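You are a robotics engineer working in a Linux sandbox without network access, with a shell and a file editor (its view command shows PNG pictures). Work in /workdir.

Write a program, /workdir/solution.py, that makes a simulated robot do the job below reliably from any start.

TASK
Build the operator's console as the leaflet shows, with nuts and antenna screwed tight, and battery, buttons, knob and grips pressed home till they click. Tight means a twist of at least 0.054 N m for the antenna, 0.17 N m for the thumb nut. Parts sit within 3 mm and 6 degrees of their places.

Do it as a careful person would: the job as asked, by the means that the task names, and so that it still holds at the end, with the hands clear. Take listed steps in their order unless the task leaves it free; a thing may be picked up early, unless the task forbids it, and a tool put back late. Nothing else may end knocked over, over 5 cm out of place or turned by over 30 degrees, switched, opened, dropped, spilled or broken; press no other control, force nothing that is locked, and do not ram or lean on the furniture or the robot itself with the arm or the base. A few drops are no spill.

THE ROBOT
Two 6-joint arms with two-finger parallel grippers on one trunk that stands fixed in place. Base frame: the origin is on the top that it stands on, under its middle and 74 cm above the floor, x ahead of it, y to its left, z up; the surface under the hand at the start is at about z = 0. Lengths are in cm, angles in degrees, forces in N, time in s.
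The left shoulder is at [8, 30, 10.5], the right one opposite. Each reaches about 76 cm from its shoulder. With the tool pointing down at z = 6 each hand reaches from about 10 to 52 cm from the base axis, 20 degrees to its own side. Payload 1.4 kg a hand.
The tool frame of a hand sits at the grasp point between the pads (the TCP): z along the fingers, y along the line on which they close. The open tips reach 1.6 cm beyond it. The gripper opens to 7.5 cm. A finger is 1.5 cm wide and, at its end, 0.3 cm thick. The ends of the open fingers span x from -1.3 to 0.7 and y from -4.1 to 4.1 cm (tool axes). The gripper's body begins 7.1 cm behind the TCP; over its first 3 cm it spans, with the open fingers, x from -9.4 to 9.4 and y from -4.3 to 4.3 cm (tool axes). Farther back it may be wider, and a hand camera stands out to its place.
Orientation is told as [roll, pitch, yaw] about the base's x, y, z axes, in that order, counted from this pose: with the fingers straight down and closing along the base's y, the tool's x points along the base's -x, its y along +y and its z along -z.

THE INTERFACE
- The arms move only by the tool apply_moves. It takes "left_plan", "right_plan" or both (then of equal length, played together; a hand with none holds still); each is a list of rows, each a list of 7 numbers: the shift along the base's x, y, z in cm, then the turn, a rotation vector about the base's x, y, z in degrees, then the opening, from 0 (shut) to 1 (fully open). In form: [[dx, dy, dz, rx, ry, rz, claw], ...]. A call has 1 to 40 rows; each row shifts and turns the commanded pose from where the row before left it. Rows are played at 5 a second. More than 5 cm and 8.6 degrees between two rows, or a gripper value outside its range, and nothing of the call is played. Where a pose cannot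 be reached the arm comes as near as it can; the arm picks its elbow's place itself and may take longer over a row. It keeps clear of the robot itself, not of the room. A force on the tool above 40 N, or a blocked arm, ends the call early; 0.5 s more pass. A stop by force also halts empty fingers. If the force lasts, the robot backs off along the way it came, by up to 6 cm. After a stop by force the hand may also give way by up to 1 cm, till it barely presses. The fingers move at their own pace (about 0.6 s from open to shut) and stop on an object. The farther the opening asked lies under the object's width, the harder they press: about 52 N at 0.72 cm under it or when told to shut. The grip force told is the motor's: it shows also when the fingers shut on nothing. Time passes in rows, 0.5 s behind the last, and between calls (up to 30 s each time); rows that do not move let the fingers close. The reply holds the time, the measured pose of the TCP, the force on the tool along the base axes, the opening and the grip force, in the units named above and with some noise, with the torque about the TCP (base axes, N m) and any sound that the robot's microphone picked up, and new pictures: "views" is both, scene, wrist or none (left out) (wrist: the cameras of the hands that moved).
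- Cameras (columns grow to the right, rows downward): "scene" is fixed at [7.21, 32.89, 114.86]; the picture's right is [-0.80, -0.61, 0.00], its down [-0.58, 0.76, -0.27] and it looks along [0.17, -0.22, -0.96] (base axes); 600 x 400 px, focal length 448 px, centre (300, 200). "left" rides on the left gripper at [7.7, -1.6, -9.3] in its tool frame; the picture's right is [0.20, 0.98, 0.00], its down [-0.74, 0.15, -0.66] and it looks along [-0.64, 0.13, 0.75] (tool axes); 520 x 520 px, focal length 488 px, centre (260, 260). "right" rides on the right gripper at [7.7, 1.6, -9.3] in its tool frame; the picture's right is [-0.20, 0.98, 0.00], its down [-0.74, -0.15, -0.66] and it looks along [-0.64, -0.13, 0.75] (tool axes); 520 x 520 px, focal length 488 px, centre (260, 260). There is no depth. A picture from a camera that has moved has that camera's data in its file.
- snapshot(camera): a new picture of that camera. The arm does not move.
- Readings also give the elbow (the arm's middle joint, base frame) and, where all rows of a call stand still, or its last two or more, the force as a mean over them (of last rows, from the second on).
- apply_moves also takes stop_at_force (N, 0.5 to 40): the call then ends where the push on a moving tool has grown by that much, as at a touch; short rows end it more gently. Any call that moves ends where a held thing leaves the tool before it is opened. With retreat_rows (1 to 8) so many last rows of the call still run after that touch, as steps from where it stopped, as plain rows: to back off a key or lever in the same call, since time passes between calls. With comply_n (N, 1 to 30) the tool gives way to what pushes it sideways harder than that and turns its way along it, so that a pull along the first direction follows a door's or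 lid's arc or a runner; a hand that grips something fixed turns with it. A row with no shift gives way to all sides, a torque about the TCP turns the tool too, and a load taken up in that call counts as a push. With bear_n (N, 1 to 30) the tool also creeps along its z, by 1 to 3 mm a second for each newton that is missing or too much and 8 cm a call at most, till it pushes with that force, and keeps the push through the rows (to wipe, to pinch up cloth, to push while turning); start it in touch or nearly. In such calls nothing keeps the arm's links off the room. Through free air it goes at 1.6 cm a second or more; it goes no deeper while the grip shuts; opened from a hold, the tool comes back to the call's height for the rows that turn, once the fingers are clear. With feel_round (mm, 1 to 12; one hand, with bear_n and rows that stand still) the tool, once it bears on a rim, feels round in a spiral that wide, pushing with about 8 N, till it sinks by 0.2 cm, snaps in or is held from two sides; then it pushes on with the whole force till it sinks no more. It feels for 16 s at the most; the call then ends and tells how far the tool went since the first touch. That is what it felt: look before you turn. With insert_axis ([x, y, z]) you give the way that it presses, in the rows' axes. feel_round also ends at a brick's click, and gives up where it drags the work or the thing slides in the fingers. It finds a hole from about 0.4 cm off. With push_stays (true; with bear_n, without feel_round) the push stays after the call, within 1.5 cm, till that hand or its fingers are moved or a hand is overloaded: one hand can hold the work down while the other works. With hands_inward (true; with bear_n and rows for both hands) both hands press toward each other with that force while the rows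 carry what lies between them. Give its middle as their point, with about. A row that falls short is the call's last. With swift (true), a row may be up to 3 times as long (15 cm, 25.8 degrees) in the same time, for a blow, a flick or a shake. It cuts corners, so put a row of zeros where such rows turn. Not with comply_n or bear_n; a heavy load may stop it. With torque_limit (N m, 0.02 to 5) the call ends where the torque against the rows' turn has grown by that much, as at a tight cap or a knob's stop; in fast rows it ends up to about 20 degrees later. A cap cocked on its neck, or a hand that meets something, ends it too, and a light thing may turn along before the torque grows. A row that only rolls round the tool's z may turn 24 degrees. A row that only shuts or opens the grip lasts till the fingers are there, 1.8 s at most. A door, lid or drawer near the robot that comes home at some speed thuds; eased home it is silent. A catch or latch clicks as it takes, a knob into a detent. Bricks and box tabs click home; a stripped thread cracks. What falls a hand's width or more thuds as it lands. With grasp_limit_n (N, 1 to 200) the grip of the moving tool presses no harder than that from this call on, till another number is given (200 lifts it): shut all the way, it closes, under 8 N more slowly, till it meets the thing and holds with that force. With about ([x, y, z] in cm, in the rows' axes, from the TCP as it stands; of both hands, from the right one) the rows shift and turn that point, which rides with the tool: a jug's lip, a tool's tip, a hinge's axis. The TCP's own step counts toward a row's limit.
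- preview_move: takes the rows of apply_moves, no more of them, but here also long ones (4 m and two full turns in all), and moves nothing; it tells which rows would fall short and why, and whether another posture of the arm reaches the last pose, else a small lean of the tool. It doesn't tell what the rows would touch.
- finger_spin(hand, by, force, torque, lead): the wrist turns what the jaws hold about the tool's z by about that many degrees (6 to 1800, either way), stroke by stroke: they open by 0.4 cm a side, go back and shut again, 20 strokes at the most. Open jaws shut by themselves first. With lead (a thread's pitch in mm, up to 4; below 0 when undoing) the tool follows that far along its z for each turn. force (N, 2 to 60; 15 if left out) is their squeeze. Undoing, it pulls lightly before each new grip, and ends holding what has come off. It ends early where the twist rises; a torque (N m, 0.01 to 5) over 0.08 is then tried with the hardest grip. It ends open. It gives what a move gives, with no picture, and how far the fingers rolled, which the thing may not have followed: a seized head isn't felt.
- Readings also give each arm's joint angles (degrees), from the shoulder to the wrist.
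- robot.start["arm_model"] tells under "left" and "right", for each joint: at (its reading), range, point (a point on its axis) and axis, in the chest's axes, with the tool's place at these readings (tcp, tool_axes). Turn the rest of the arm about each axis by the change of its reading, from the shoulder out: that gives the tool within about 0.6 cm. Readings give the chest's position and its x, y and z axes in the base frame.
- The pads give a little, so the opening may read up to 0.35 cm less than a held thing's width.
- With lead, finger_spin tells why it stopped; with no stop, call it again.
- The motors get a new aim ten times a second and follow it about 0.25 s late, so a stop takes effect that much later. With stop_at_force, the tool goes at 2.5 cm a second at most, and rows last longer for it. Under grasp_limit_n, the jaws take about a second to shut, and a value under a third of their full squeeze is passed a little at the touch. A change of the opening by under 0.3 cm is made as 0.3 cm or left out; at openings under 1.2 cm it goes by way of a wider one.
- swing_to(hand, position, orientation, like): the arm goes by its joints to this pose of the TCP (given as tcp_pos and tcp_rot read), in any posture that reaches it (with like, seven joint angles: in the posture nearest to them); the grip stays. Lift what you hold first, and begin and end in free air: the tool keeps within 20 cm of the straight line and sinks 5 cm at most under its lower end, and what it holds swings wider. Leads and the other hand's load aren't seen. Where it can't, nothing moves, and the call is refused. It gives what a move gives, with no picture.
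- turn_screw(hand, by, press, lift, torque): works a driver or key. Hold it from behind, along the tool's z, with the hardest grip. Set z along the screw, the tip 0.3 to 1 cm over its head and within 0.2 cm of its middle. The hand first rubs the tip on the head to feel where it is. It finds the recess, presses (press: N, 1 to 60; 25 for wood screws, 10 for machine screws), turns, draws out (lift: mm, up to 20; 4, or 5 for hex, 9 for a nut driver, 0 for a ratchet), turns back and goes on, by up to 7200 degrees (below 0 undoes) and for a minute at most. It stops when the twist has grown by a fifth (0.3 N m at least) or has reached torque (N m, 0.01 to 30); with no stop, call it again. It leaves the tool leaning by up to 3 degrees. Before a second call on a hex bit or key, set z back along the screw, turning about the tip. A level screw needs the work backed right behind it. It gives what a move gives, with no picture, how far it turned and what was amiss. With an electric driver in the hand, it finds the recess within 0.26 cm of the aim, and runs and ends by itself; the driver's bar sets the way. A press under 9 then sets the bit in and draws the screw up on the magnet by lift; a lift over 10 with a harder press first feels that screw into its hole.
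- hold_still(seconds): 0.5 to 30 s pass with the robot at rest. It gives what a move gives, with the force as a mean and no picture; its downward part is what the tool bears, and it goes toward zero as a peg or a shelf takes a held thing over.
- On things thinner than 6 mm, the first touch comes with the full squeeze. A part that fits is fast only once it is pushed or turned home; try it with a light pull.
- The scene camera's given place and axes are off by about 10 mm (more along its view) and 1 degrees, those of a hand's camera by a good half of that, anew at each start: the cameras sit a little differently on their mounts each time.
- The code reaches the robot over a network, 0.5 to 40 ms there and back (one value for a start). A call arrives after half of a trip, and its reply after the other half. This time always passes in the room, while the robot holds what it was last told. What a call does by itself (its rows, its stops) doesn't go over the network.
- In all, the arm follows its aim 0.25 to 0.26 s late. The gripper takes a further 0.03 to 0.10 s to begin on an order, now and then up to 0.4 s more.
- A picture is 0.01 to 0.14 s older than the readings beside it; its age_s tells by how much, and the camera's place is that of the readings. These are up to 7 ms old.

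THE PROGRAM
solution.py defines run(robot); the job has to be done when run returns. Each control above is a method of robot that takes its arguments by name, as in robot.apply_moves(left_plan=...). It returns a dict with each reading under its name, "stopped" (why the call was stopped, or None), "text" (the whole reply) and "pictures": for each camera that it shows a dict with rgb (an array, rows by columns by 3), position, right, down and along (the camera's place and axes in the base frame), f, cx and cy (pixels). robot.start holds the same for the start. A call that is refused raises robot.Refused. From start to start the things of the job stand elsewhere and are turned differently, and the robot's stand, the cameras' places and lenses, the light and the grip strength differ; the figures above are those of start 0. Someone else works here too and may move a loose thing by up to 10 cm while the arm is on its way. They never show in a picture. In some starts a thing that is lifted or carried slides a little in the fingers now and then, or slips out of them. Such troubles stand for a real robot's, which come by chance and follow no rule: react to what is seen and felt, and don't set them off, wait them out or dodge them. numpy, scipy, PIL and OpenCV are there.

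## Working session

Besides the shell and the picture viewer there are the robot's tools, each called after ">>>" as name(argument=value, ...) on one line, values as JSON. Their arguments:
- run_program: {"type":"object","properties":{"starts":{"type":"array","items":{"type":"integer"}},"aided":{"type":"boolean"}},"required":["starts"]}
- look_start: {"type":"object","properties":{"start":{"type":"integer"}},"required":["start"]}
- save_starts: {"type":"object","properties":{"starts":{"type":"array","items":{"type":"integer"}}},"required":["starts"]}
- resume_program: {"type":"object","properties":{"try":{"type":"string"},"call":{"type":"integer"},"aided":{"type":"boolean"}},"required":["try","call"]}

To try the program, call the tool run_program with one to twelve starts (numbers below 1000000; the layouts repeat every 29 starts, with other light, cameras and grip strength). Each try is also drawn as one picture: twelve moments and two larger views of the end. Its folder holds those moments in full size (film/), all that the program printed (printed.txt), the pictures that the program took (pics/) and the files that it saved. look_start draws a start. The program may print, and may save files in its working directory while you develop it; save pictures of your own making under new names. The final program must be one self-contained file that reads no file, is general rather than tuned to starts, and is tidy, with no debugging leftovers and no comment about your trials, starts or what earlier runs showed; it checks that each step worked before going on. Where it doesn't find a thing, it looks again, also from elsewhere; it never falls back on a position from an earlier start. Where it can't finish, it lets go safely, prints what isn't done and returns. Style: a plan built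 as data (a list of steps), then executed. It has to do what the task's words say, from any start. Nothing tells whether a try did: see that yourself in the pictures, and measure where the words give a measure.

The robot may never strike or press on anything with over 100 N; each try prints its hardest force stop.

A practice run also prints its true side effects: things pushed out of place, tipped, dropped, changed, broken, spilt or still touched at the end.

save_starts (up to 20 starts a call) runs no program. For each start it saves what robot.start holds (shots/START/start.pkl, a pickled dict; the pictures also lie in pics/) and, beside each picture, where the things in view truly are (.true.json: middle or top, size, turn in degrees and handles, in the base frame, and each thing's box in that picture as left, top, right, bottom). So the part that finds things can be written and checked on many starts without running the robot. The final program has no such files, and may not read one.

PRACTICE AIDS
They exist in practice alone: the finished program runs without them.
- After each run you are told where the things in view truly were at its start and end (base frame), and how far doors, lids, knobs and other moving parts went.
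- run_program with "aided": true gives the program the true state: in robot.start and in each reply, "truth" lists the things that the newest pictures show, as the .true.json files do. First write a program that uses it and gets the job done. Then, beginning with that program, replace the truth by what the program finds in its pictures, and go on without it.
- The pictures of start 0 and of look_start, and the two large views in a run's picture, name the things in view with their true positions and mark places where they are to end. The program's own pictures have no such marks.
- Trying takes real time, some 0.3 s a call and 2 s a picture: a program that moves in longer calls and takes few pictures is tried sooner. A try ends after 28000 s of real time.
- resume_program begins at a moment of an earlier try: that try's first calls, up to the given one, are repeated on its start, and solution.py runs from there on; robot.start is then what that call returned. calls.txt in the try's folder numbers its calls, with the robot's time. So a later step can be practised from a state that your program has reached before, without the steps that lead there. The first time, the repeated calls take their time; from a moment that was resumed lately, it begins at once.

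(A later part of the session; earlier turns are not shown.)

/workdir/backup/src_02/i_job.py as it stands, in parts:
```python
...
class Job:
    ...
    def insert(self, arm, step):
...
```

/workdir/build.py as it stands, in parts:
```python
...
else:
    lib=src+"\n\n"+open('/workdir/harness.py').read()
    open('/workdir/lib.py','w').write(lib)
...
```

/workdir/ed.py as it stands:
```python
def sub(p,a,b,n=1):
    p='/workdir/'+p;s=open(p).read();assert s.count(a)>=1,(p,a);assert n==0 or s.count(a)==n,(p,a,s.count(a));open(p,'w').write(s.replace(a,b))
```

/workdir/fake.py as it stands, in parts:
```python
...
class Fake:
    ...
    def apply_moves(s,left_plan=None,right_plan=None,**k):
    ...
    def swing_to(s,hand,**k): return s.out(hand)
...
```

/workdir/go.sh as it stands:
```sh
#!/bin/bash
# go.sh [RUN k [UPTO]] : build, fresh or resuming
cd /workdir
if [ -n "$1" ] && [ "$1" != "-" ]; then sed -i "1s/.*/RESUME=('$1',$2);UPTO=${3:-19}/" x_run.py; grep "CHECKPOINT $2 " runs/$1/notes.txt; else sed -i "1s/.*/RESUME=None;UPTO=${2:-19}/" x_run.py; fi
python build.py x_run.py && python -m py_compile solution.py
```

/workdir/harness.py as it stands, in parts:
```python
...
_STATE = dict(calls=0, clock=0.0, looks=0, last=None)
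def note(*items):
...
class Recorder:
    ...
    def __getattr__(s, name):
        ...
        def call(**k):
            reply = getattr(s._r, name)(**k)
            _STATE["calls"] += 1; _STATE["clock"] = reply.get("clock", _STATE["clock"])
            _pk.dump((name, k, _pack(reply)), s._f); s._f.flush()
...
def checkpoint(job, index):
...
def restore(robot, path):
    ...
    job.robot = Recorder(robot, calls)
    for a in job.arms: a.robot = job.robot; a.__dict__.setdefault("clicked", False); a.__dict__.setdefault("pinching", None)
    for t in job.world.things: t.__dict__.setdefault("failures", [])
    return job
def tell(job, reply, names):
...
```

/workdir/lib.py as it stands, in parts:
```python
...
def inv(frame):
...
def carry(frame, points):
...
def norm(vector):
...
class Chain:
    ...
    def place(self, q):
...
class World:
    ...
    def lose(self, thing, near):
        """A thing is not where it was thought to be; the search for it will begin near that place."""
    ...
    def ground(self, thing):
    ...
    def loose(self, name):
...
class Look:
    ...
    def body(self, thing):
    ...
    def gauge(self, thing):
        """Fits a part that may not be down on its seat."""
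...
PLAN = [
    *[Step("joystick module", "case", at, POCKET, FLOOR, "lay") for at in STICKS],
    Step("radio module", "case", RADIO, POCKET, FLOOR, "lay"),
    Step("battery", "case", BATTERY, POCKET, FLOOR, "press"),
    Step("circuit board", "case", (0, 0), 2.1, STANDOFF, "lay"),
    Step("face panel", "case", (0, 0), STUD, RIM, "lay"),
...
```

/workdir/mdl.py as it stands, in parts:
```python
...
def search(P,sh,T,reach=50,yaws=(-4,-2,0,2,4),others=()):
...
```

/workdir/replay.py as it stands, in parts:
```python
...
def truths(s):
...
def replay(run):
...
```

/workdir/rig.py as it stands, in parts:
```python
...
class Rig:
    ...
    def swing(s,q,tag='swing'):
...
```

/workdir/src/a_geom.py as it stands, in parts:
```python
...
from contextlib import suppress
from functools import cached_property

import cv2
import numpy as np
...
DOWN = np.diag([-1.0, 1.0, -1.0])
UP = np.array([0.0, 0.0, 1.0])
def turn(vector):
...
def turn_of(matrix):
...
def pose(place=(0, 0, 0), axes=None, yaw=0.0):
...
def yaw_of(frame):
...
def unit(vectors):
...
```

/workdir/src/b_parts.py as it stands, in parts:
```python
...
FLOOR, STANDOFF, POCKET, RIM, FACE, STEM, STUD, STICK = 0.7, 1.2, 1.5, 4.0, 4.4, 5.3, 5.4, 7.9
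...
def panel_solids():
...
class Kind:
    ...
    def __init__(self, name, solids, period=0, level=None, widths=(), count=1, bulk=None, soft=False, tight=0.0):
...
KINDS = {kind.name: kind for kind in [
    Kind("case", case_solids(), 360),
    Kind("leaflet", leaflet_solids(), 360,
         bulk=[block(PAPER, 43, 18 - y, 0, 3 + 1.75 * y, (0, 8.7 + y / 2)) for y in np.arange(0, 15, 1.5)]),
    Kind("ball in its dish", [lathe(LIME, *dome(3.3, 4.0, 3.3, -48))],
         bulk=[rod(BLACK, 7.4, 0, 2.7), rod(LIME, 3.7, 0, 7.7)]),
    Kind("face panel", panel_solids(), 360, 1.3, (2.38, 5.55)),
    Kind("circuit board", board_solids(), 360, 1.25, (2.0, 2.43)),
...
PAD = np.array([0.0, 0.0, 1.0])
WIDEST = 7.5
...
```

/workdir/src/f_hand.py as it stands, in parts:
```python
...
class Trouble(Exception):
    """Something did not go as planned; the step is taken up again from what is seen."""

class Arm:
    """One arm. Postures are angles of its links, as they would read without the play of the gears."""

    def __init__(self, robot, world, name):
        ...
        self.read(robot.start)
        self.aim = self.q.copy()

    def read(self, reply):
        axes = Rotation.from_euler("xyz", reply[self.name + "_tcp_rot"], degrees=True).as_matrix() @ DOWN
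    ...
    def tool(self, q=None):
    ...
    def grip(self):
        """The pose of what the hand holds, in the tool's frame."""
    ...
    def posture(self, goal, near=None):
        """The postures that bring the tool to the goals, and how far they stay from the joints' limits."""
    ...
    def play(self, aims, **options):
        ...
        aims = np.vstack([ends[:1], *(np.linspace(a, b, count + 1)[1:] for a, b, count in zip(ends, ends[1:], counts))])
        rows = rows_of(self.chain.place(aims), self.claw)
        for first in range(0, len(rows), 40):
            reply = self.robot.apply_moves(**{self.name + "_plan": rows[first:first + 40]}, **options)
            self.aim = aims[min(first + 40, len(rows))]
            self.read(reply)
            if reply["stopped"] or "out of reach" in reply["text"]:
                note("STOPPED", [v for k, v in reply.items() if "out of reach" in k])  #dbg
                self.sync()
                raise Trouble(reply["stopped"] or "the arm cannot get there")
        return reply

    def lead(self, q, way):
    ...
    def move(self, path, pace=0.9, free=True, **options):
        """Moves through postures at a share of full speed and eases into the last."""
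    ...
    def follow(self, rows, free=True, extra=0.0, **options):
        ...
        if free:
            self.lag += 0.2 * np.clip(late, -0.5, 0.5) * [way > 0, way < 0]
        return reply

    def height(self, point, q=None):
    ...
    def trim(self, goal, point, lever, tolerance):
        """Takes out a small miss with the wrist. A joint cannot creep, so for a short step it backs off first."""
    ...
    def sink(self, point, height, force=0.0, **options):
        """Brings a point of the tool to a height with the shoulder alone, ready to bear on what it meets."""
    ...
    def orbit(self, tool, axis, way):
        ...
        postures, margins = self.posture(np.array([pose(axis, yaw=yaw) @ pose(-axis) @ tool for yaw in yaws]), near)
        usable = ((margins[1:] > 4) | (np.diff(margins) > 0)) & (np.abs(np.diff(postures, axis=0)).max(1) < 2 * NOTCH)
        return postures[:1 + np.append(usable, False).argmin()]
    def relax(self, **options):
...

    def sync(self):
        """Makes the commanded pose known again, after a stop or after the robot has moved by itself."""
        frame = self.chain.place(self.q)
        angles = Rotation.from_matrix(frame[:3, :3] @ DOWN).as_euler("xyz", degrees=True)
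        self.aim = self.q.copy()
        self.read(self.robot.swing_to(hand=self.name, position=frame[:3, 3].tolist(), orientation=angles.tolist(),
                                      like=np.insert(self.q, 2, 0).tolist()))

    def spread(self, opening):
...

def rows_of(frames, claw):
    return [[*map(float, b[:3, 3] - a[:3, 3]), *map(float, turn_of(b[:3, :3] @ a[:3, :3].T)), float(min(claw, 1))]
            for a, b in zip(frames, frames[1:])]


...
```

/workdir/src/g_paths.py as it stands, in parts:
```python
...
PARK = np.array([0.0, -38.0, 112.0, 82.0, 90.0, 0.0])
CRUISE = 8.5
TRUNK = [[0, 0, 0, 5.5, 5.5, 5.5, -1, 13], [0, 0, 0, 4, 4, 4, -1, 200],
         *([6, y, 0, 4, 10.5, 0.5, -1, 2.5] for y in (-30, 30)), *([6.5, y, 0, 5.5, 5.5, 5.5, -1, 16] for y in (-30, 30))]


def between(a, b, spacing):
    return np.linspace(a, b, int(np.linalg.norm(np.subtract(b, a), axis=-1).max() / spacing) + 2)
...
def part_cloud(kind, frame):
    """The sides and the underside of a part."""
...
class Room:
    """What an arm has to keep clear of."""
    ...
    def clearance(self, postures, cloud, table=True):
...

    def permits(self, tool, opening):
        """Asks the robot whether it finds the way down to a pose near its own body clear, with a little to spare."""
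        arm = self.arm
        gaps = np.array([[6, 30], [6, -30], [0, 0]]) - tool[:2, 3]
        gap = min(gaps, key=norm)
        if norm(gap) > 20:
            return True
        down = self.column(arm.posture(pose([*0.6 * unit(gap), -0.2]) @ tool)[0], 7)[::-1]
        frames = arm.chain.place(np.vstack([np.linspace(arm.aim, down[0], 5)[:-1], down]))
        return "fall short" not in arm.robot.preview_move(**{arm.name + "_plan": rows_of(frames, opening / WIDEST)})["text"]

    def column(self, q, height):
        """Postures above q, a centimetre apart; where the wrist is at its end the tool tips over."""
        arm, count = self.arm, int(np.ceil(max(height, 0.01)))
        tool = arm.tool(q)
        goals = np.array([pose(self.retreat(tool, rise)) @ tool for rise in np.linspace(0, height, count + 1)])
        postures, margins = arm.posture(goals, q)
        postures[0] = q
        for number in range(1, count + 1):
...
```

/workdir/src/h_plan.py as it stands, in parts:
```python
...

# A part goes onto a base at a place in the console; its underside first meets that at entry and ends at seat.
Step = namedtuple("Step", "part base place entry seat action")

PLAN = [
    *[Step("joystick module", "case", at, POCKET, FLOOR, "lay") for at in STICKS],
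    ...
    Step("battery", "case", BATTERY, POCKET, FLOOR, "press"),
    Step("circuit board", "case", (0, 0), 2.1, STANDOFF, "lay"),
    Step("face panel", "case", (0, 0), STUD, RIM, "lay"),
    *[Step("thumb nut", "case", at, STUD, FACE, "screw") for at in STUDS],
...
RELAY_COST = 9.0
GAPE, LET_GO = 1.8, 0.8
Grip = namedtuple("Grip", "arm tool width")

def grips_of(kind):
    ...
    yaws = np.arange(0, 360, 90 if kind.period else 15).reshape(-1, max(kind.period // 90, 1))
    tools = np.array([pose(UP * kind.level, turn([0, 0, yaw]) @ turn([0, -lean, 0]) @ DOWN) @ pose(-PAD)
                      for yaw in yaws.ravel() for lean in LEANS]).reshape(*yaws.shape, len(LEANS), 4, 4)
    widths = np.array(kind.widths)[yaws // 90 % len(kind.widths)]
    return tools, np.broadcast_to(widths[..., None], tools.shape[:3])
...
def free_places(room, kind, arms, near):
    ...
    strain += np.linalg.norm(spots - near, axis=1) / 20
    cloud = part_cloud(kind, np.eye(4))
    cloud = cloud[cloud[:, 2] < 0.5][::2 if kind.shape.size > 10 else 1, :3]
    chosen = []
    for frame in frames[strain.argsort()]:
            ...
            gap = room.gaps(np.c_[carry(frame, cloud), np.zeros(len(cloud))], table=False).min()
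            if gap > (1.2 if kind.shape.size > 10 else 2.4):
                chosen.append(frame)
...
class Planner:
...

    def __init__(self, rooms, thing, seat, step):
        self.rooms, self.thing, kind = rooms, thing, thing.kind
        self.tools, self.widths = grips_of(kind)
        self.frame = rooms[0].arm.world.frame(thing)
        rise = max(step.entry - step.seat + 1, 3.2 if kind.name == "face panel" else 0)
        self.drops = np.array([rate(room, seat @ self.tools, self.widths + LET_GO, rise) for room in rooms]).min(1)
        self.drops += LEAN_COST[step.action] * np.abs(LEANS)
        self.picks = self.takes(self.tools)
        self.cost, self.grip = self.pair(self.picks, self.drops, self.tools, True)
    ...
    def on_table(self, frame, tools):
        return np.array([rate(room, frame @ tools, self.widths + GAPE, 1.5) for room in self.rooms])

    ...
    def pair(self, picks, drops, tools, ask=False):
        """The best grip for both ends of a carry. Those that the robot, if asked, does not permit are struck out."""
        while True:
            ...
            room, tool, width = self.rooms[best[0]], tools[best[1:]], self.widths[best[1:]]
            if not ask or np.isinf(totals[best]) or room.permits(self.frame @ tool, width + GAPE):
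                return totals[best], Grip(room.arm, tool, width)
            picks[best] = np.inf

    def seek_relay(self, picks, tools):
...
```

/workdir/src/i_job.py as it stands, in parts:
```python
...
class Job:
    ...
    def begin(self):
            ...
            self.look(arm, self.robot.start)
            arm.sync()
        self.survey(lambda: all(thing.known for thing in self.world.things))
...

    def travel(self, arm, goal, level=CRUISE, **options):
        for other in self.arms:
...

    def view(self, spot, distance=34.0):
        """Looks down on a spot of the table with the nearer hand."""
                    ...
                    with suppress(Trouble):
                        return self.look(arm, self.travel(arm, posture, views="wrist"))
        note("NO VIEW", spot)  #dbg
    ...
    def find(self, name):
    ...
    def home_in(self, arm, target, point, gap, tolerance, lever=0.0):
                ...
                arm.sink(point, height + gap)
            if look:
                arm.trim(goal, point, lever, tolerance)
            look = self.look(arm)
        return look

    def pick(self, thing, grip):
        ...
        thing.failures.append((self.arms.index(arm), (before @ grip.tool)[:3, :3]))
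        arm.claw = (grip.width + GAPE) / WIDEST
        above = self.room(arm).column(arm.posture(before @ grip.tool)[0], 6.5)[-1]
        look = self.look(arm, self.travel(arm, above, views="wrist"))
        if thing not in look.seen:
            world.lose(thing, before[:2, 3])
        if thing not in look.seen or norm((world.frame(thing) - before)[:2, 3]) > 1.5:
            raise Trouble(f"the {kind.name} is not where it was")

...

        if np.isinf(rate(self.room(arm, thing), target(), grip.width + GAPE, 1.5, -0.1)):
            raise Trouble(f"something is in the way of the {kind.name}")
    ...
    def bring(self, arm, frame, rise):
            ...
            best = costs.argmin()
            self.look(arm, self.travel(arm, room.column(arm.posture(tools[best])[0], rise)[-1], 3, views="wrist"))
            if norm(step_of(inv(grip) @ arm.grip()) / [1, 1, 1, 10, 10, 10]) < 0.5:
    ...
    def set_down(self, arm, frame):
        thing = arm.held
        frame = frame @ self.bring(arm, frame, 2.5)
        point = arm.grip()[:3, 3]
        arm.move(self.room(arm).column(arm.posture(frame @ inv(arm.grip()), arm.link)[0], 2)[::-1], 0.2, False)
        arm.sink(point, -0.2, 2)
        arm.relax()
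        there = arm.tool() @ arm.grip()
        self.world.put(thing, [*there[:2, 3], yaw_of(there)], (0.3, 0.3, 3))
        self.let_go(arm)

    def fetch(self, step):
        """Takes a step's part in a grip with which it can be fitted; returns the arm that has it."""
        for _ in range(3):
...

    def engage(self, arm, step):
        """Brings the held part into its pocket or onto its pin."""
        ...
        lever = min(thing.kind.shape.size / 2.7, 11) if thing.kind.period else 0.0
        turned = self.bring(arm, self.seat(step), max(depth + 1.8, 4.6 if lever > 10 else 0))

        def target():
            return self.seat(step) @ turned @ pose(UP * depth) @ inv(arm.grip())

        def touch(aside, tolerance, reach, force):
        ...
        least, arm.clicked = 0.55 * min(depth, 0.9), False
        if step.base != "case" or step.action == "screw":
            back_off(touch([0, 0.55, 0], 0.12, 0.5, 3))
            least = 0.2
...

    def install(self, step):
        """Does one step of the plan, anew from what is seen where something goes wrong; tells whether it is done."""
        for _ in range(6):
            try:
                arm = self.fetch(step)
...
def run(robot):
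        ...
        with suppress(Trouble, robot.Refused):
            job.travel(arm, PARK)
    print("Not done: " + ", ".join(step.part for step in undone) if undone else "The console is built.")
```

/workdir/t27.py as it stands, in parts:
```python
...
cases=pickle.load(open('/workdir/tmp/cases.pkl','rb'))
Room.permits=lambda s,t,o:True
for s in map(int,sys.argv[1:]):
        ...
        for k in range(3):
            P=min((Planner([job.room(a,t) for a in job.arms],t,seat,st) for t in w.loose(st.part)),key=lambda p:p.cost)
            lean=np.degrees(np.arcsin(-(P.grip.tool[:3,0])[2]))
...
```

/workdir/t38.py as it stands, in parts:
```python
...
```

```bash
cd /workdir; cat > t45.py <<'E'
exec(open('/workdir/replay.py').read())
for s in range(29):
    seen=[];out=[]
    for n,p,y in truths(s):
        if n not in KINDS or n in('case','leaflet','ball in its dish') or any(n==m and norm(p-q)<1 for m,q in seen): continue
        seen.append((n,p))
        d=min(norm(p[:2]-c) for c in np.array([[6,30],[6,-30]]));t=norm(p[:2]);far=min(norm(p[:2]-c) for c in np.array([[6,30],[6,-30]]))
        if d<14 or t<14 or far>50: out.append(f'{n[:8]}({p[0]:.1f},{p[1]:.1f})r{d:.1f}'+(f't{t:.0f}' if t<14 else ''))
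    print(s,len(seen),*out)
E
cd scratch; NOTES=/dev/null python ../t45.py
```

```text
0 16 thumb nu(13.8,39.5)r12.3 ball gri(18.8,-29.1)r12.8 yellow b(15.1,34.9)r10.3 blue but(53.6,8.9)r52.1
1 16 ball gri(14.3,26.8)r8.9 green bu(51.7,-61.2)r55.3
2 16
3 16 face pan(57.4,24.9)r51.7 dust boo(49.9,-2.4)r51.9 battery(10.5,2.3)r28.1t11
4 16 radio mo(52.6,6.9)r52.0
5 16 joystick(18.0,33.7)r12.6 joystick(47.8,-0.1)r51.4 antenna(53.3,-10.4)r51.2
6 16 face pan(56.7,44.3)r52.7 radio mo(51.9,3.7)r52.9 dust boo(19.1,-30.6)r13.1 thumb nu(16.2,32.2)r10.4 green bu(51.8,-4.0)r52.7
7 16 battery(48.8,-0.8)r51.8 green bu(12.6,-39.1)r11.2
8 16 joystick(11.1,-6.9)r23.7t13
9 16 joystick(49.9,0.0)r53.2 dust boo(18.5,-28.1)r12.6 battery(50.8,-6.1)r50.8 thumb nu(7.7,-5.4)r24.7t9 yellow b(7.9,17.6)r12.5
10 16 ball gri(19.2,32.0)r13.4 thumb nu(16.5,23.6)r12.3
11 16 joystick(15.7,35.4)r11.1 dust boo(12.3,-23.5)r9.1 thumb nu(2.9,17.3)r13.1 blue but(14.9,-32.7)r9.3
12 16 radio mo(50.1,5.3)r50.5 joystick(16.2,31.7)r10.3 ball gri(14.2,25.8)r9.2
13 16 joystick(52.9,6.7)r52.4 ball gri(10.4,8.5)r21.9t13
14 16 face pan(51.2,57.7)r53.0 yellow b(17.7,32.3)r11.9 blue but(11.8,0.9)r29.7t12
15 16 joystick(13.7,23.2)r10.3 ball gri(12.7,39.9)r12.0 thumb nu(52.2,10.4)r50.2
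16 16 ball gri(6.4,-10.7)r19.3t12 blue but(52.2,8.3)r51.0
17 16 dust boo(13.1,23.8)r9.4 ball gri(10.5,4.4)r26.0t11 blue but(16.4,-22.4)r12.9
18 16 face pan(56.3,53.7)r55.6 battery(17.4,26.4)r12.0
19 16 dust boo(12.1,-4.8)r25.9t13 thumb nu(13.3,-20.5)r12.0
20 16
21 16 dial kno(49.4,0.5)r52.5
22 16 battery(50.6,-6.9)r50.2 ball gri(16.4,-26.7)r10.9 thumb nu(6.7,-5.2)r24.8t8 yellow b(13.8,20.2)r12.5
23 16
24 16 joystick(15.1,26.5)r9.7 green bu(52.9,1.4)r54.9
25 16 face pan(56.3,40.1)r51.3 thumb nu(13.4,-0.6)r30.3t13 green bu(13.1,-25.7)r8.3
26 16 face pan(57.4,42.2)r52.8 battery(17.0,31.1)r11.1 thumb nu(9.7,-9.6)r20.7t14 green bu(10.4,5.5)r24.9t12 yellow b(11.7,40.7)r12.1
27 16 battery(50.7,6.2)r50.6 green bu(10.9,18.1)r12.9 white bu(17.5,24.5)r12.7
28 16 face pan(51.3,54.6)r51.5 dust boo(12.2,6.7)r24.1t14 thumb nu(14.9,25.7)r9.9
```

```bash
cd /workdir; python - <<'E'
import cv2,glob
ims=[]
for f,box in (('shots/11/pics/000_scene.png',None),):
    im=cv2.imread(f);print(im.shape)
import pickle,numpy as np
exec(open('t38.py').read().split("if __name__")[0])
f=open('runs/029_start11/looks.pkl','rb');L=[]
while True:
    try: L.append(pickle.load(f))
    except EOFError: break
for l in L:
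    p=carry(inv(l['camera']),[10,-28,1]);u=260+488*p[:2]/p[2]
    if p[2]>5 and (u>20).all() and (u<460).all(): print(l['call'],l['arm'],p[2].round(),u.round())
E
```

```text
(400, 600, 3)
16 right 35.0 [162. 440.]
20 right 30.0 [110. 358.]
660 right 35.0 [158. 437.]
664 right 31.0 [117. 357.]
683 right 33.0 [ 90. 453.]
684 right 35.0 [129. 402.]
685 right 33.0 [ 84. 433.]
```

```bash
cd /workdir; python sheet.py 029_start11 0.75 20 684
```

```text
(no output)
```

View /workdir/tmp/s.png

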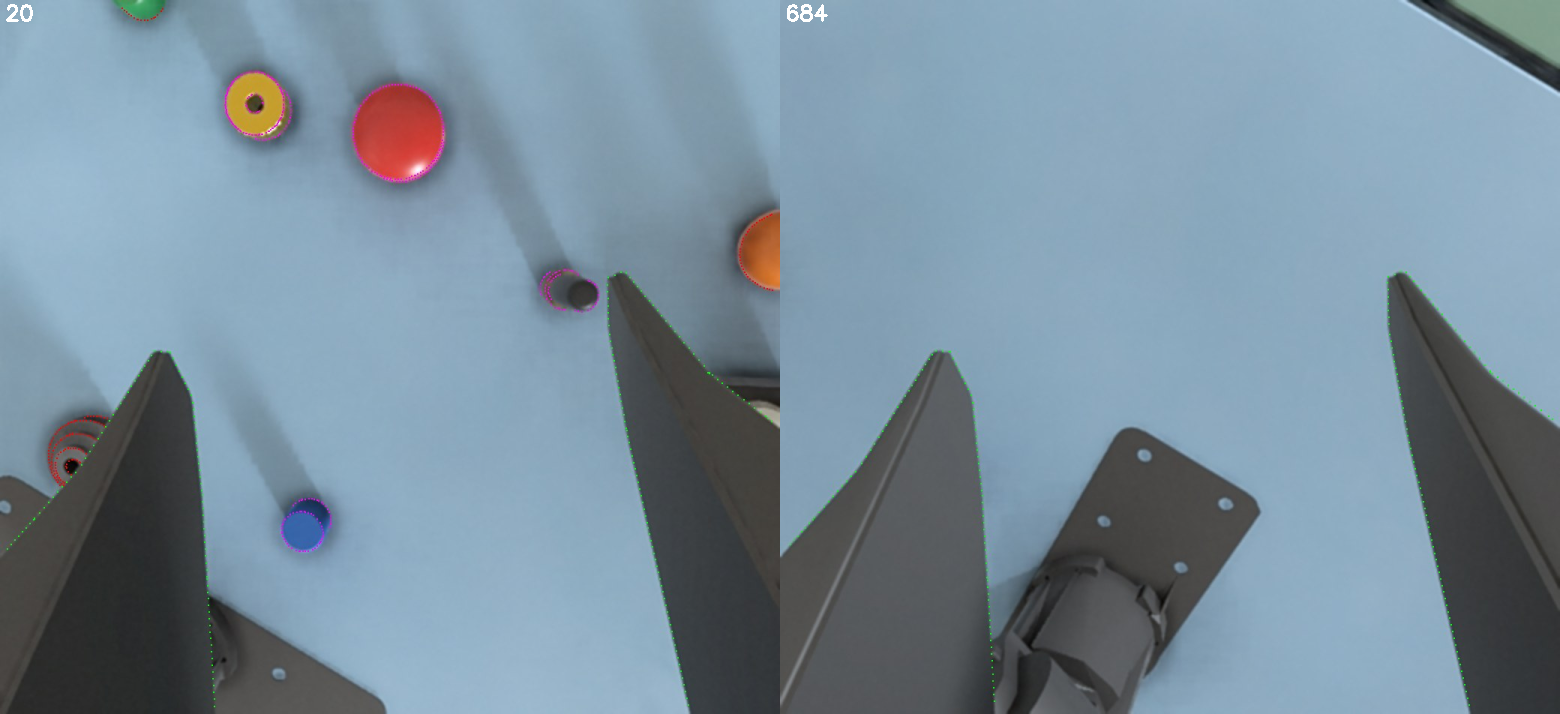

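```bash
cd /workdir; cat > t46.py <<'E'
import re,glob,numpy as np,collections,sys
np.set_printoptions(precision=2,suppress=True,linewidth=200)
G=collections.defaultdict(list)
for f in sorted(glob.glob(f'runs/{sys.argv[1]}_start*/notes.txt')):
    if f.split('/')[1] in sys.argv[2:]: continue
    push=None
    for l in open(f):
        if '] PLAN' in l: push=np.nan
        if '] PUSH' in l: push=float(re.search(r'PUSH \w+ \[([^\]]*)\]',l).group(1).split()[2])
        if '] GAUGE' in l: g=l
        if '] DONE' in l:
            m=re.search(r'GAUGE (.*) edges (\S+) like (\S+) surprise (\S+) share (\S+) \[(.*)\]',g);st=np.array(m.group(6).split(),float)
            n=m.group(1);n='button' if n.endswith('button') and 'stop' not in n else n
            G[n].append([push,*map(float,m.groups()[1:5]),np.hypot(*st[:2]),st[2],np.hypot(*st[3:5])])
print('push edges like surprise share xy z tilt')
for n,a in G.items():
    a=np.array(a);print(n[:10].ljust(10),len(a),'min',np.nanmin(a,0) if not np.isnan(a[:,0]).all() else a.min(0),'max',a.max(0))
E
python t46.py 029 029_start7 2>/dev/null; awk '/CHECKPOINT 6 /,/CHECKPOINT 8 /' runs/029_start5/notes.txt | grep -E "PLAN|GRIP|SUNK|STROKE|TROUBLE|DONE|TEXT" | sed 's/  */ /g; s/\[ /[/g' | cut -c1-110 | awk '/STROKE/{n++; if(n%4) next} {print}' | head -40
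```

```text
push edges like surprise share xy z tilt
joystick m 21 min [-0.22  0.68  0.34  0.55  0.93  0.02 -0.43  0.67] max [0.06 0.88 0.71 4.46 0.99 0.1  0.02 1.99]
radio modu 10 min [-0.07  0.78  0.56  0.18  0.77  0.02 -0.05  0.26] max [0.06 0.93 0.83 2.25 0.99 0.08 0.14 1.93]
battery    10 min [-0.38  0.75  0.38  0.58  0.92  0.02 -0.29  0.47] max [-0.14  0.88  0.73  2.98  0.99  0.13 -0.1   1.46]
circuit bo 10 min [-0.04  0.62  0.56  0.02  0.64  0.01  0.    0.06] max [0.22 0.81 0.71 1.18 0.9  0.07 0.1  0.45]
face panel 8 min [-0.12  0.81  0.63  0.37  0.32  0.04  0.02  0.15] max [0.19 0.87 0.85 3.4  0.45 0.16 0.45 0.86]
thumb nut  15 min [ nan 0.81 0.43 1.28 1.   0.04 0.04 0.85] max [  nan  0.9   0.69 16.08  1.    0.41  0.43  3.47]
antenna    8 min [  nan  0.57  0.52  0.33  0.99  0.04 -0.16  0.33] max [  nan  0.79  0.63  2.48  1.    0.14 -0.03  1.86]
button     30 min [-0.21  0.71  0.56  0.21  0.98  0.01 -0.27  0.67] max [ nan 0.91 0.9  2.44 1.   0.12 0.18 2.33]
stop butto 8 min [-0.31  0.9   0.73  0.38  1.    0.03  0.04  0.36] max [ nan 0.97 0.82 1.61 1.   0.08 0.14 1.24]
dial knob  7 min [-0.09  0.71  0.58  1.66  1.    0.05  0.1   1.98] max [ 0.02  0.81  0.73 10.33  1.    0.13  0.59  5.24]
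dust boot  14 min [-0.07  0.76  0.76  0.41  0.91  0.03  0.02  0.58] max [0.32 0.94 0.92 4.53 0.94 0.13 0.22 0.93]
ball grip  16 min [-0.38  0.91  0.74  0.96  1.    0.02  0.16  0.32] max [-0.04  1.02  0.86  3.54  1.    0.11  0.38  2.2 ]
[200 298s] PLAN thumb nut 4.46 left [16.51 40.37] lean [-0. -0.] None
[208 313s] GRIP thumb nut left opening 2.07 pad in part [0.08 -0. 1.19] off [0.02 -0.08 -0.14 0.24 0.28 105.73
[216 323s] SUNK thumb nut [0, 0.55, 0] below entry 0.08 [0.03 0.53 0.92 0.8 0.2 0.93]
[225 334s] SUNK thumb nut [0, 0, 0] below entry 0.34 [-0.04 0.01 0.66 0.41 0.62 0.9 ]
[285 447s] STROKE 240.00 4.81 0.01
[359 587s] STROKE 240.00 4.54 0.00
[402 651s] DONE thumb nut
[403 651s] PLAN thumb nut 8.13 right [13.69 -15.68] lean [-0. -0.] None
[412 663s] GRIP thumb nut right opening 2.05 pad in part [0.12 -0.02 0.97] off [-0.12 -0.04 0.08 0.62 0.55 15.
[421 678s] SUNK thumb nut [0, 0.55, 0] below entry -0.01 [0.07 0.51 0.99 3.42 0.05 -0.19]
[431 689s] SUNK thumb nut [0, 0, 0] below entry 0.42 [-0.08 -0.01 0.57 0.97 0.57 0.28]
[443 706s] STROKE 36.00 4.96 0.06
[471 743s] STROKE 30.00 4.93 0.00
[500 780s] STROKE 30.00 4.89 0.03
[528 816s] STROKE 30.00 4.86 -0.01
[557 854s] STROKE 30.00 4.83 -0.01
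[585 892s] STROKE 30.00 4.79 0.01
[615 932s] STROKE 30.00 4.76 0.03
[643 969s] STROKE 30.00 4.73 0.01
[675 1011s] STROKE 36.00 4.69 0.01
[711 1059s] STROKE 36.00 4.65 -0.03
[747 1107s] STROKE 30.00 4.62 -0.01
[782 1153s] STROKE 30.00 4.58 0.03
[819 1201s] STROKE 36.00 4.55 0.03
[826 1211s] TROUBLE the thumb nut does not get tight
[828 1213s] PLAN thumb nut 6.32 left [32.5 7.89] lean [-0. -0.] None
[835 1229s] GRIP thumb nut left opening 2.03 pad in part [-0.08 -0.01 1.05] off [0.06 0.05 0. 0.31 0.05 44.61]
[913 1339s] STROKE 168.00 4.36 0.33
[916 1342s] DONE thumb nut
```

```bash
cd /workdir; cat > tmp/e1.py <<'E'
import sys;sys.path.insert(0,'/workdir')
from ed import sub
H='src/f_hand.py'
sub(H,'''

class Arm:''','''

class Unreachable(Trouble):
    """The robot has not gone all the way, to keep clear of itself."""


class Arm:''')
sub(H,'''        self.aim = self.q.copy()

    def read''','''        self.aim, self.sent = self.q.copy(), self.chain.place(self.q)

    def read''')
sub(H,'''        rows = rows_of(self.chain.place(aims), self.claw)
        for first in range(0, len(rows), 40):
            reply = self.robot.apply_moves(**{self.name + "_plan": rows[first:first + 40]}, **options)
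            self.aim = aims[min(first + 40, len(rows))]
            self.read(reply)
            if reply["stopped"] or "out of reach" in reply["text"]:
                note("STOPPED", [v for k, v in reply.items() if "out of reach" in k])  #dbg
                self.sync()
                raise Trouble(reply["stopped"] or "the arm cannot get there")
        return reply
''','''        for first in range(1, len(aims), 40):
            rows, sent = rows_of(self.sent, self.chain.place(aims[first:first + 40]), self.claw)
            reply = self.read(self.robot.apply_moves(**{self.name + "_plan": rows}, **options))
            self.aim, self.sent = aims[first + len(rows) - 1], sent
            if reply["stopped"]:
                self.swing(self.q)
                raise Trouble(reply["stopped"])
            if "out of reach" in reply["text"]:
                note("STOPPED", [v for k, v in reply.items() if "out of reach" in k])  #dbg
                self.swing(aims[max(np.abs(aims - self.q).max(1).argmin() - 2, 0)])
                raise Unreachable("the arm cannot get there")
        return reply
''')
sub(H,'''    def sync(self):
        """Makes the commanded pose known again, after a stop or after the robot has moved by itself."""
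        frame = self.chain.place(self.q)
        angles = Rotation.from_matrix(frame[:3, :3] @ DOWN).as_euler("xyz", degrees=True)
        self.aim = self.q.copy()
        self.read(self.robot.swing_to(hand=self.name, position=frame[:3, 3].tolist(), orientation=angles.tolist(),
                                      like=np.insert(self.q, 2, 0).tolist()))
''','''    def swing(self, q):
        """Commands a posture outright, which makes the commanded pose known again after a stop."""
        frame = self.chain.place(q)
        angles = Rotation.from_matrix(frame[:3, :3] @ DOWN).as_euler("xyz", degrees=True)
        try:
            self.read(self.robot.swing_to(hand=self.name, position=frame[:3, 3].tolist(), orientation=angles.tolist(),
                                          like=np.insert(q, 2, 0).tolist()))
        except self.robot.Refused as refusal:
            note("REFUSED", refusal)  #dbg
            q = self.q
        self.aim, self.sent = q, self.chain.place(q)
''')
sub(H,'''def rows_of(frames, claw):
    return [[*map(float, b[:3, 3] - a[:3, 3]), *map(float, turn_of(b[:3, :3] @ a[:3, :3].T)), float(min(claw, 1))]
            for a, b in zip(frames, frames[1:])]
''','''def rows_of(frame, goals, claw):
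    """The rows from a pose through the goals, in hundredths as the robot takes them, and the pose that they lead to."""
    rows = []
    for goal in goals:
        row = np.r_[goal[:3, 3] - frame[:3, 3], turn_of(goal[:3, :3] @ frame[:3, :3].T)].round(2) + 0.0
        frame = pose(frame[:3, 3] + row[:3], turn(row[3:]) @ frame[:3, :3])
        rows.append([*row.tolist(), float(min(claw, 1))])
    return rows, frame
''')
sub(H,'(margins[1:] > 4) |','(margins[1:] > 3) |')
sub(H,'self.lag += 0.2 * np.clip(late, -0.5, 0.5)','self.lag += 0.25 * np.clip(late, -0.6, 0.6)')
G='src/g_paths.py'
sub(G,'''         *([6, y, 0, 4, 10.5, 0.5, -1, 2.5] for y in (-30, 30)), *([6.5, y, 0, 5.5, 5.5, 5.5, -1, 16] for y in (-30, 30))]
''','''         *([6, y, 0, 3.4, 10.2, 1, -1, 2] for y in (-30, 30)), *([6, y, 0, 4, 4, 4, -1, 15] for y in (-30, 30))]
FEET = np.array([[6, 30], [6, -30], [0, 0]])
''')
sub(G,'''def between(a, b, spacing):''','''def feet_near(frame):
    """The ways from a pose to those feet of the arms and the trunk that a hand there might meet."""
    return [way for way in FEET - frame[:2, 3] if norm(way) < 20]


def between(a, b, spacing):''')
s=open('/workdir/'+G).read();a=s.index('    def permits');b=s.index('    def column')
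s=s[:a]+'''    def permits(self, tool, opening):
        """Asks the robot whether it finds the way down to a pose clear of its own body."""
        arm = self.arm
        down = self.column(arm.posture(tool)[0], 7)[::-1]
        frames = arm.chain.place(np.vstack([np.linspace(arm.aim, down[0], 9)[1:-1], down]))
        rows = rows_of(arm.sent, frames, opening / WIDEST)[0]
        return "fall short" not in arm.robot.preview_move(**{arm.name + "_plan": rows})["text"]

    def risk(self, tool, opening):
        """What it costs that the hand comes close to the robot's own body at a pose."""
        cost = np.inf
        for spare, price in ((0.4, 4.0), (1.3, 0.0)):
            if not all(self.permits(pose([*spare * unit(way), -0.2]) @ tool, opening) for way in feet_near(tool)):
                break
            cost = price
        return cost

'''+s[b:]
open('/workdir/'+G,'w').write(s)
P='src/h_plan.py'
sub(P,'''# A part goes onto a base at a place in the console; its underside first meets that at entry and ends at seat.
Step = namedtuple("Step", "part base place entry seat action")
''','''# A part goes onto a base at a place in the console; its underside first meets that at entry and ends at seat.
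# A wide part has to pass other things closely before that, from the height gate on.
Step = namedtuple("Step", "part base place entry seat action gate", defaults=[0.0])
''')
sub(P,'2.1, STANDOFF, "lay")','2.1, STANDOFF, "lay", RIM)')
sub(P,'STUD, RIM, "lay")','STUD, RIM, "lay", STICK)')
sub(P,'''GAPE, LET_GO = 1.8, 0.8
Grip = namedtuple("Grip", "arm tool width")''','''GAPES, LET_GO = (1.8, 1.0), 0.8
Grip = namedtuple("Grip", "arm tool width opening")''')
sub(P,'''    cloud = part_cloud(kind, np.eye(4))
    cloud = cloud[cloud[:, 2] < 0.5][::2 if kind.shape.size > 10 else 1, :3]
''','''    length, width = kind.shape.corners[:, :2, None].max(0)
    cloud = np.array([(*x, *y, 0.3) for x in between(-length, length, 2) for y in between(-width, width, 2)])
''')
sub(P,'(1.2 if kind.shape.size > 10 else 2.4)','(1.6 if kind.shape.size > 10 else 2.2)')
sub(P,'''    def __init__(self, rooms, thing, seat, step):
        self.rooms, self.thing, kind = rooms, thing, thing.kind
''','''    def __init__(self, rooms, thing, seat, step, gape):
        self.rooms, self.thing, self.gape, self.asked, kind = rooms, thing, gape, set(), thing.kind
''')
sub(P,'''        rise = max(step.entry - step.seat + 1, 3.2 if kind.name == "face panel" else 0)
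''','''        rise = max(step.entry + 1, step.gate) - step.seat
''')
sub(P,'''        self.drops += LEAN_COST[step.action] * np.abs(LEANS)
''','''        self.drops = self.drops * (2 if kind.tight else 1) + LEAN_COST[step.action] * np.abs(LEANS)
''')
sub(P,'self.widths + GAPE, 1.5)','self.widths + self.gape, 1.5)')
sub(P,'''Those that the robot, if asked, does not permit are struck out."""''','''The robot may be asked whether its body leaves room for it."""''')
sub(P,'''            if not ask or np.isinf(totals[best]) or room.permits(self.frame @ tool, width + GAPE):
                return totals[best], Grip(room.arm, tool, width)
            picks[best] = np.inf
''','''            if not ask or np.isinf(totals[best]) or (room, tool.tobytes()) in self.asked:
                return totals[best], Grip(room.arm, tool, width, width + self.gape)
            self.asked.add((room, tool.tobytes()))
            picks[best] += room.risk(self.frame @ tool, width + self.gape)
''')
sub('src/b_parts.py','panel_solids(), 360, 1.3,','panel_solids(), 360, 1.15,')
J='src/i_job.py'
sub(J,'arm.sync()','arm.swing(arm.q)')
s=open('/workdir/'+J).read();a=s.index('    def travel');b=s.index('    def view')
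s=s[:a]+'''    def drive(self, arm, goal, level=CRUISE, **options):
        room, cloud = self.room(arm), self.cloud(arm)
        path = room.route(arm.link, goal, cloud, level)
        if path is None:
            first, second = room.route(arm.link, PARK, cloud, level), room.route(PARK, goal, cloud, level)
            if first is None or second is None:
                raise Trouble("there is no free way for the arm")
            path = first + second
        return arm.move(path, **options)

    def park(self, arm, turns=(45, 25, 0)):
        """Folds an arm away, turned outward as far as the wall allows."""
        postures = PARK - arm.side * np.outer(turns, np.eye(6)[0])
        goal = postures[np.append(self.room(arm).clearance(postures, self.cloud(arm))[:-1] > 2.5, True).argmax()]
        if np.abs(arm.link - goal).max() > 5:
            try:
                self.drive(arm, goal)
            except Trouble:
                if arm.held or arm.height(PAD) < 6:
                    raise
                arm.swing(goal)

    def travel(self, arm, goal, level=CRUISE):
        """Moves an arm to a posture, with the other one out of the way, and looks."""
        self.park(self.arms[arm is self.arms[0]])
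        return self.look(arm, self.drive(arm, goal, level, views="wrist"))

'''+s[b:]
open('/workdir/'+J,'w').write(s)
sub(J,'return self.look(arm, self.travel(arm, posture, views="wrist"))','return self.travel(arm, posture)')
sub(J,'''            if look:
                arm.trim(goal, point, lever, tolerance)
''','''            if look:
                with suppress(Unreachable):
                    arm.trim(goal, point, lever, tolerance)
''')
sub(J,'arm.claw = (grip.width + GAPE) / WIDEST','arm.claw = grip.opening / WIDEST')
sub(J,'look = self.look(arm, self.travel(arm, above, views="wrist"))','look = self.travel(arm, above)')
sub(J,'''        if thing not in look.seen or norm((world.frame(thing) - before)[:2, 3]) > 1.5:
''','''        if thing not in look.seen or norm((world.frame(thing) - before)[:2, 3]) > 2:
            thing.failures = thing.failures[:-1]
''')
sub(J,'target(), grip.width + GAPE, 1.5, -0.1)','target(), grip.opening, 1.5, -0.1)')
sub(J,'self.look(arm, self.travel(arm, room.column(arm.posture(tools[best])[0], rise)[-1], 3, views="wrist"))','self.travel(arm, room.column(arm.posture(tools[best])[0], rise)[-1], 3)')
s=open('/workdir/'+J).read();a=s.index('    def fetch');b=s.index('    def engage')
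s=s[:a]+'''    def plan(self, step):
        """The best way to a step's seat for one of its parts; where there is none, the parts get a closer look."""
        for gape in GAPES:
            things = [thing for thing in self.world.things if thing.step == step] or self.find(step.part)
            if any(feet_near(self.world.frame(thing)) for thing in things):
                for arm in self.arms:
                    self.park(arm)
            plan = min((Planner([self.room(arm, thing) for arm in self.arms], thing, self.seat(step), step, gape)
                        for thing in things), key=lambda one: one.cost)
            note("PLAN", step.part, plan.cost, plan.grip.arm.name, plan.frame[:2, 3], "lean", np.degrees(np.arcsin(-plan.grip.tool[2, :2])), None if plan.relay is None else plan.relay[:2, 3], gape)  #dbg
            if np.isfinite(plan.cost):
                return plan
            self.view(plan.frame[:2, 3], 27)
        raise Trouble(f"no grip suits the {step.part}")

    def fetch(self, step):
        """Takes a step's part in a grip with which it can be fitted; returns the arm that has it."""
        for _ in range(3):
            plan = self.plan(step)
            self.pick(plan.thing, plan.grip)
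            if plan.relay is None:
                return plan.grip.arm
            self.set_down(plan.grip.arm, plan.relay)
        raise Trouble(f"the {step.part} cannot be brought to its place")

'''+s[b:]
open('/workdir/'+J,'w').write(s)
sub(J,'''        turned = self.bring(arm, self.seat(step), max(depth + 1.8, 4.6 if lever > 10 else 0))

        def target():
            return self.seat(step) @ turned @ pose(UP * depth) @ inv(arm.grip())
''','''        turned = self.bring(arm, self.seat(step), max(step.entry + 1.8, step.gate + 2.4) - step.seat)

        def target(height=step.entry):
            return self.seat(step) @ turned @ pose(UP * (height - step.seat)) @ inv(arm.grip())
''')
sub(J,'''        if step.base != "case" or step.action == "screw":
''','''        if step.gate:
            self.home_in(arm, lambda: target(step.gate), arm.grip()[:3, 3], 1.1, 0.15, lever)
            arm.sink(arm.grip()[:3, 3], step.gate - 0.7)
        if step.base != "case" or step.action == "screw":
''')
sub(J,'''                arm.relax()
                look = self.let_go(arm)
                thing.rest[2, 3], thing.known = step.seat, True
                look.gauge(thing)
                tell(self, arm.reply, [step.part])  #dbg
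                note("DONE", step.part)  #dbg
''','''                self.leave(arm, thing)
                tell(self, arm.reply, [step.part])  #dbg
                note("DONE", step.part)  #dbg
''')
sub(J,'''    def install(self, step):''','''    def leave(self, arm, thing):
        """Lets go of a fitted part and checks, by how far the hand got and by a picture, that it is down on its seat."""
        step = thing.step
        felt = arm.height(arm.grip()[:3, 3]) - step.seat if step.action == "lay" else 0.0
        arm.relax()
        look = self.let_go(arm)
        thing.rest[2, 3], thing.known = step.seat, True
        match = look.gauge(thing)
        if match.edges < 0.45:
            match = (self.view(self.seat(step)[:2, 3], 30) or look).gauge(thing)
        if match.edges < 0.3 and step.action == "lay":
            self.world.lose(thing, self.seat(step)[:2, 3])
            raise Trouble(f"the {step.part} is not in its place")
        if felt + match.step[2] > 0.8:
            raise Trouble(f"the {step.part} is not down on its seat")

    def install(self, step):''')
sub(J,'for _ in range(6):\n            try:','for _ in range(8):\n            try:')
sub(J,'''            thing = arm.held
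            if thing and not thing.step and arm.opening > 0.5:
                for frame, _ in zip(free_places(self.room(arm), thing.kind, [arm], arm.tool()[:2, 3]), range(4)):
''','''            thing = arm.held
            if arm.pinching:
                with suppress(Trouble):
                    arm.relax()
            if thing and not thing.step and arm.opening > 0.5:
                places = free_places(self.room(arm), thing.kind, [arm], arm.tool()[:2, 3])
                for frame in [*islice(places, 6), self.world.ground(thing)]:
''')
sub('src/a_geom.py','from functools import cached_property\n','from functools import cached_property\nfrom itertools import islice\n')
sub(J,'job.travel(arm, PARK)','job.park(arm)')
sub('harness.py','''a.__dict__.setdefault("pinching", None)''','''a.__dict__.setdefault("pinching", None)
    for a in job.arms:
        if "sent" not in a.__dict__: a.read(robot.start); a.swing(a.q); a.lag[:] = a.lag.mean(0)''')
E
python tmp/e1.py; cat > x_run.py <<'E'
RESUME=None;UPTO=19
def run(robot):
    import traceback
    if RESUME: job=restore(robot,f'/workdir/runs/{RESUME[0]}/ck{RESUME[1]:02d}.pkl');first=RESUME[1]
    else:
        job=Job(Recorder(robot));first=0
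        job.begin()
    n=first
    try:
        for n in range(first,UPTO):
            checkpoint(job,n)
            _STATE['limit']=min(_STATE['clock']+650,2700) if _STATE['clock'] else 9999
            if not job.install(PLAN[n]):
                print('FAILED step',n);break
        else:
            checkpoint(job,UPTO)
            for arm in job.arms: job.park(arm)
    except Exception as e:
        print('step',n,repr(e));note(traceback.format_exc())
    print('cpu',round(_tm.process_time()))
E
python - <<'E'
from ed import sub
sub('harness.py','''            reply = getattr(s._r, name)(**k)
''','''            if _STATE["clock"] > _STATE.get("limit", 1e9): raise RuntimeError("dev time limit")
            reply = getattr(s._r, name)(**k)
''')
E
./go.sh - 19; sed -i 's/Room.permits=lambda s,t,o:True/Room.permits=lambda s,t,o:True/; s/t,seat,st) for t/t,seat,st,1.8) for t/' t27.py; cat > t44.py <<'E'
import sys;sys.argv=sys.argv[:1]
exec(open('/workdir/t38.py').read())
Room.permits=lambda s,t,o:True
for run,k in (('11',11),('11',16),('11',7),('9',10),('5',7),('6',5),('1',5)):
    job=load('029_start'+run,k);st=PLAN[k];w=job.world
    for t in w.loose(st.part):
        fr=w.frame(t);print(run,k,st.part,fr[:2,3])
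        for gape in GAPES:
            t.failures=[];t0=_tm.process_time()
            P=Planner([job.room(a,t) for a in job.arms],t,job.seat(st),st,gape)
            print('   ',gape,round(P.cost,1),P.grip.arm.name,np.degrees(np.arcsin(-P.grip.tool[2,:2])).round(),P.relay is not None and (P.relay[:2,3],round(yaw_of(P.relay))),'picks',np.isfinite(P.picks).sum((1,2,3)),round(P.picks.min(),1),'drops',round(P.drops.min(),1),round(_tm.process_time()-t0,1))
    for arm in job.arms: print('  park',round(job.wall),job.room(arm).clearance(PARK - arm.side * np.outer((45,25,0), np.eye(6)[0]),job.cloud(arm)),end='')
    print()
E
python t44.py
```

```text
11 11 blue button [ 13.54 -32.76]
    1.8 12.2 right [-35.  -0.] (array([37.,  0.]), 0) picks [0 4] 1.4 drops 2.6 1.9
    1.0 12.2 right [-35.  -0.] (array([37.,  0.]), 0) picks [0 4] 1.4 drops 2.6 1.9
  park 61 [3. 3. 3.]  park 61 [3. 3. 3.]
11 16 dust boot [ 11.14 -23.58]
    1.8 inf left [-0. -0.] False picks [0 0] inf drops 6.6 1.0
    1.0 inf left [-0. -0.] False picks [0 0] inf drops 6.6 1.0
  park 61 [3. 3. 3.]  park 61 [3. 3. 3.]
  park 61 [3. 3. 3.]  park 61 [3. 3. 3.]
9 10 yellow button [ 7.63 17.47]
    1.8 8.1 left [-0. -0.] False picks [15  0] 1.1 drops 2.7 0.3
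    1.0 5.4 left [-0. -0.] False picks [63  1] 1.1 drops 2.7 0.3
  park 60 [3. 3. 3.]  park 60 [3. 3. 3.]
5 7 thumb nut [ 13.69 -15.68]
    1.8 13.0 left [-0. -0.] False picks [ 30 120] 0.8 drops 7.5 0.3
    1.0 13.0 left [-0. -0.] False picks [ 30 121] 0.8 drops 7.5 0.3
  park 77 [3. 3. 3.]  park 77 [3. 3. 3.]
6 5 face panel [54.77 46.27]
    1.8 14.2 left [16. -0.] (array([39., 44.]), 120) picks [4 0] 3.2 drops 1.4 0.4
    1.0 14.2 left [16. -0.] (array([39., 44.]), 120) picks [4 0] 3.2 drops 1.4 0.4
  park 67 [3. 3. 3.]  park 67 [3. 3. 3.]
  park 46 [-0.87  3.    3.  ]  park 46 [3. 3. 3.]
```

```bash
cd /workdir; python - <<'E'
from ed import sub
sub('src/h_plan.py','''    tools = np.array([pose(UP * kind.level, turn([0, 0, yaw]) @ turn([0, -lean, 0]) @ DOWN) @ pose(-PAD)
                      for yaw in yaws.ravel() for lean in LEANS]).reshape(*yaws.shape, len(LEANS), 4, 4)
''','''    levels = np.maximum(kind.level, 0.8 + 0.5 * np.sin(np.radians(np.abs(LEANS))))
    tools = np.array([[pose(UP * level, turn([0, 0, yaw]) @ turn([0, -lean, 0]) @ DOWN) @ pose(-PAD)
                       for lean, level in zip(LEANS, levels)] for yaw in yaws.ravel()]).reshape(*yaws.shape, -1, 4, 4)
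''')
E
./go.sh - 19; python t44.py | grep -v park | head -7; cd scratch; (NOTES=/dev/null python ../t27.py 0 1 2 3 4 5 6 7 8 9 10 11 12 13 14 > ../tmp/a.txt 2>&1 & NOTES=/dev/null python ../t27.py 15 16 17 18 19 20 21 22 23 24 25 26 27 28 > ../tmp/b.txt 2>&1; wait); cat ../tmp/a.txt ../tmp/b.txt
```

```text
11 11 blue button [ 13.54 -32.76]
    1.8 12.3 right [-35.  -0.] (array([37.,  0.]), 0) picks [0 4] 1.4 drops 2.6 1.9
    1.0 12.2 right [-35.  -0.] (array([37.,  0.]), 0) picks [0 4] 1.4 drops 2.6 1.9
11 16 dust boot [ 11.14 -23.58]
    1.8 22.4 right [-35.   7.] (array([ 35., -14.]), 0) picks [0 0] inf drops 6.2 1.4
    1.0 23.1 right [-8.  9.] (array([13.,  2.]), 0) picks [0 0] inf drops 6.2 1.3
9 10 yellow button [ 7.63 17.47]
0 31,8 face:l0 blue:l25(24)>l0 7s
1 29,-13 joys:r16(12) face:l16 thum:l0>r0 dust:r-16(15) ball:l-35>r0 6s
2 31,-13 face:l16 6s
3 33,-14 joys:l0>r0 batt:l-35>r0 face:l25(13) ball:l0>r0 6s
4 30,-3 radi:r25(32)>r0 face:l8 7s
5 30,18 face:l0 ante:r-16>l0 gree:r0>l0 7s
6 31,9 radi:l16(16) face:l16>l0 ball:r0>l0 6s
7 32,-13 batt:r16>r0 face:l25(13) 6s
8 31,-2 face:l8 6s
9 34,3 joys:l-8(15) batt:r-16>l0 circ:r0>l0 face:l0 thum:r-35>r0 8s
10 32,8 face:l0 yell:l-16(15) 6s
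11 27,4 joys:?l0(inf) radi:r8(13) face:l0 stop:?l0(inf) ball:?l0(inf) 8s
12 40,59 joys:l8(12) joys:r0>l0 radi:l16(13) batt:l0(28)>l25(21) circ:r0>l8 face:l8 thum:l-8(25029)>l-25(25015) ante:r0>l0 5s
13 31,2 joys:l25(21) face:l0 7s
14 31,18 circ:r-8>l0 face:l25(13) ante:r0>l0 gree:r0>l0 8s
15 31,14 face:l8 thum:l0(14) gree:r0>l0 dust:r0>l-8 6s
16 31,17 circ:r16>l0 face:l0 ante:r0>l0 yell:l25>l0 9s
17 33,-14 joys:l0>r0 face:l25(13) thum:l0>r0 dust:l-35>r-8 7s
18 29,17 face:l25(13) thum:r-8(21)>l0 ante:r0(15) gree:r0>l0 7s
19 32,-13 joys:l0>r0 face:l25(13) 6s
20 32,17 circ:l25(13) face:l0 ante:r0>l0 blue:r0>l0 whit:?r0(20)>l0 dial:?l8(12) 8s
21 32,-3 face:l8 thum:l-16>r0 6s
22 29,-3 batt:r25>l0 face:l0 thum:r0(12) thum:r-35(20)>r0 10s
23 28,17 circ:r-25>l0 face:l0 thum:l0(inf) ante:r0(14) whit:?l0(inf) stop:?l0(inf) dial:?l0(inf) 12s
24 32,9 face:l0 5s
25 31,3 radi:r-8(12) face:l16 gree:r-35(14) 6s
26 31,8 face:l16>l0 7s
27 34,16 batt:l16(16) face:l0 6s
28 32,19 face:l-8 ante:r0>l0 6s
```

```bash
cd /workdir; cat > tmp/t.py <<'E'
exec(open('/workdir/replay.py').read())
cases=pickle.load(open('/workdir/tmp/cases.pkl','rb'));print(cases[23])
seen=set()
for n,p,y in truths(23):
    if (n,*p.round()) not in seen: seen.add((n,*p.round()));print(n,p[:2],end='; ')
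E
cd scratch; NOTES=/dev/null python ../tmp/t.py
```

```text
(np.float64(28.286696429747558), np.float64(17.059395560040503), np.float64(-90.27404537699877))
circuit board [45.7 -2.3]; face panel [46.5 47.2]; radio module [31.1 -4.2]; joystick module [23.5 35.5]; dust boot [30.7 35.8]; joystick module [16.2 15.2]; dust boot [ 31.1 -10. ]; battery [45.6 26.5]; antenna [ 45.1 -23.6]; ball grip [11.9 48.3]; thumb nut [19.8 26.1]; ball grip [20.5  4.4]; thumb nut [47.2  9.3]; green button [ 14. -16.]; yellow button [45.3 17.8]; blue button [16.  -6.8]; 
```

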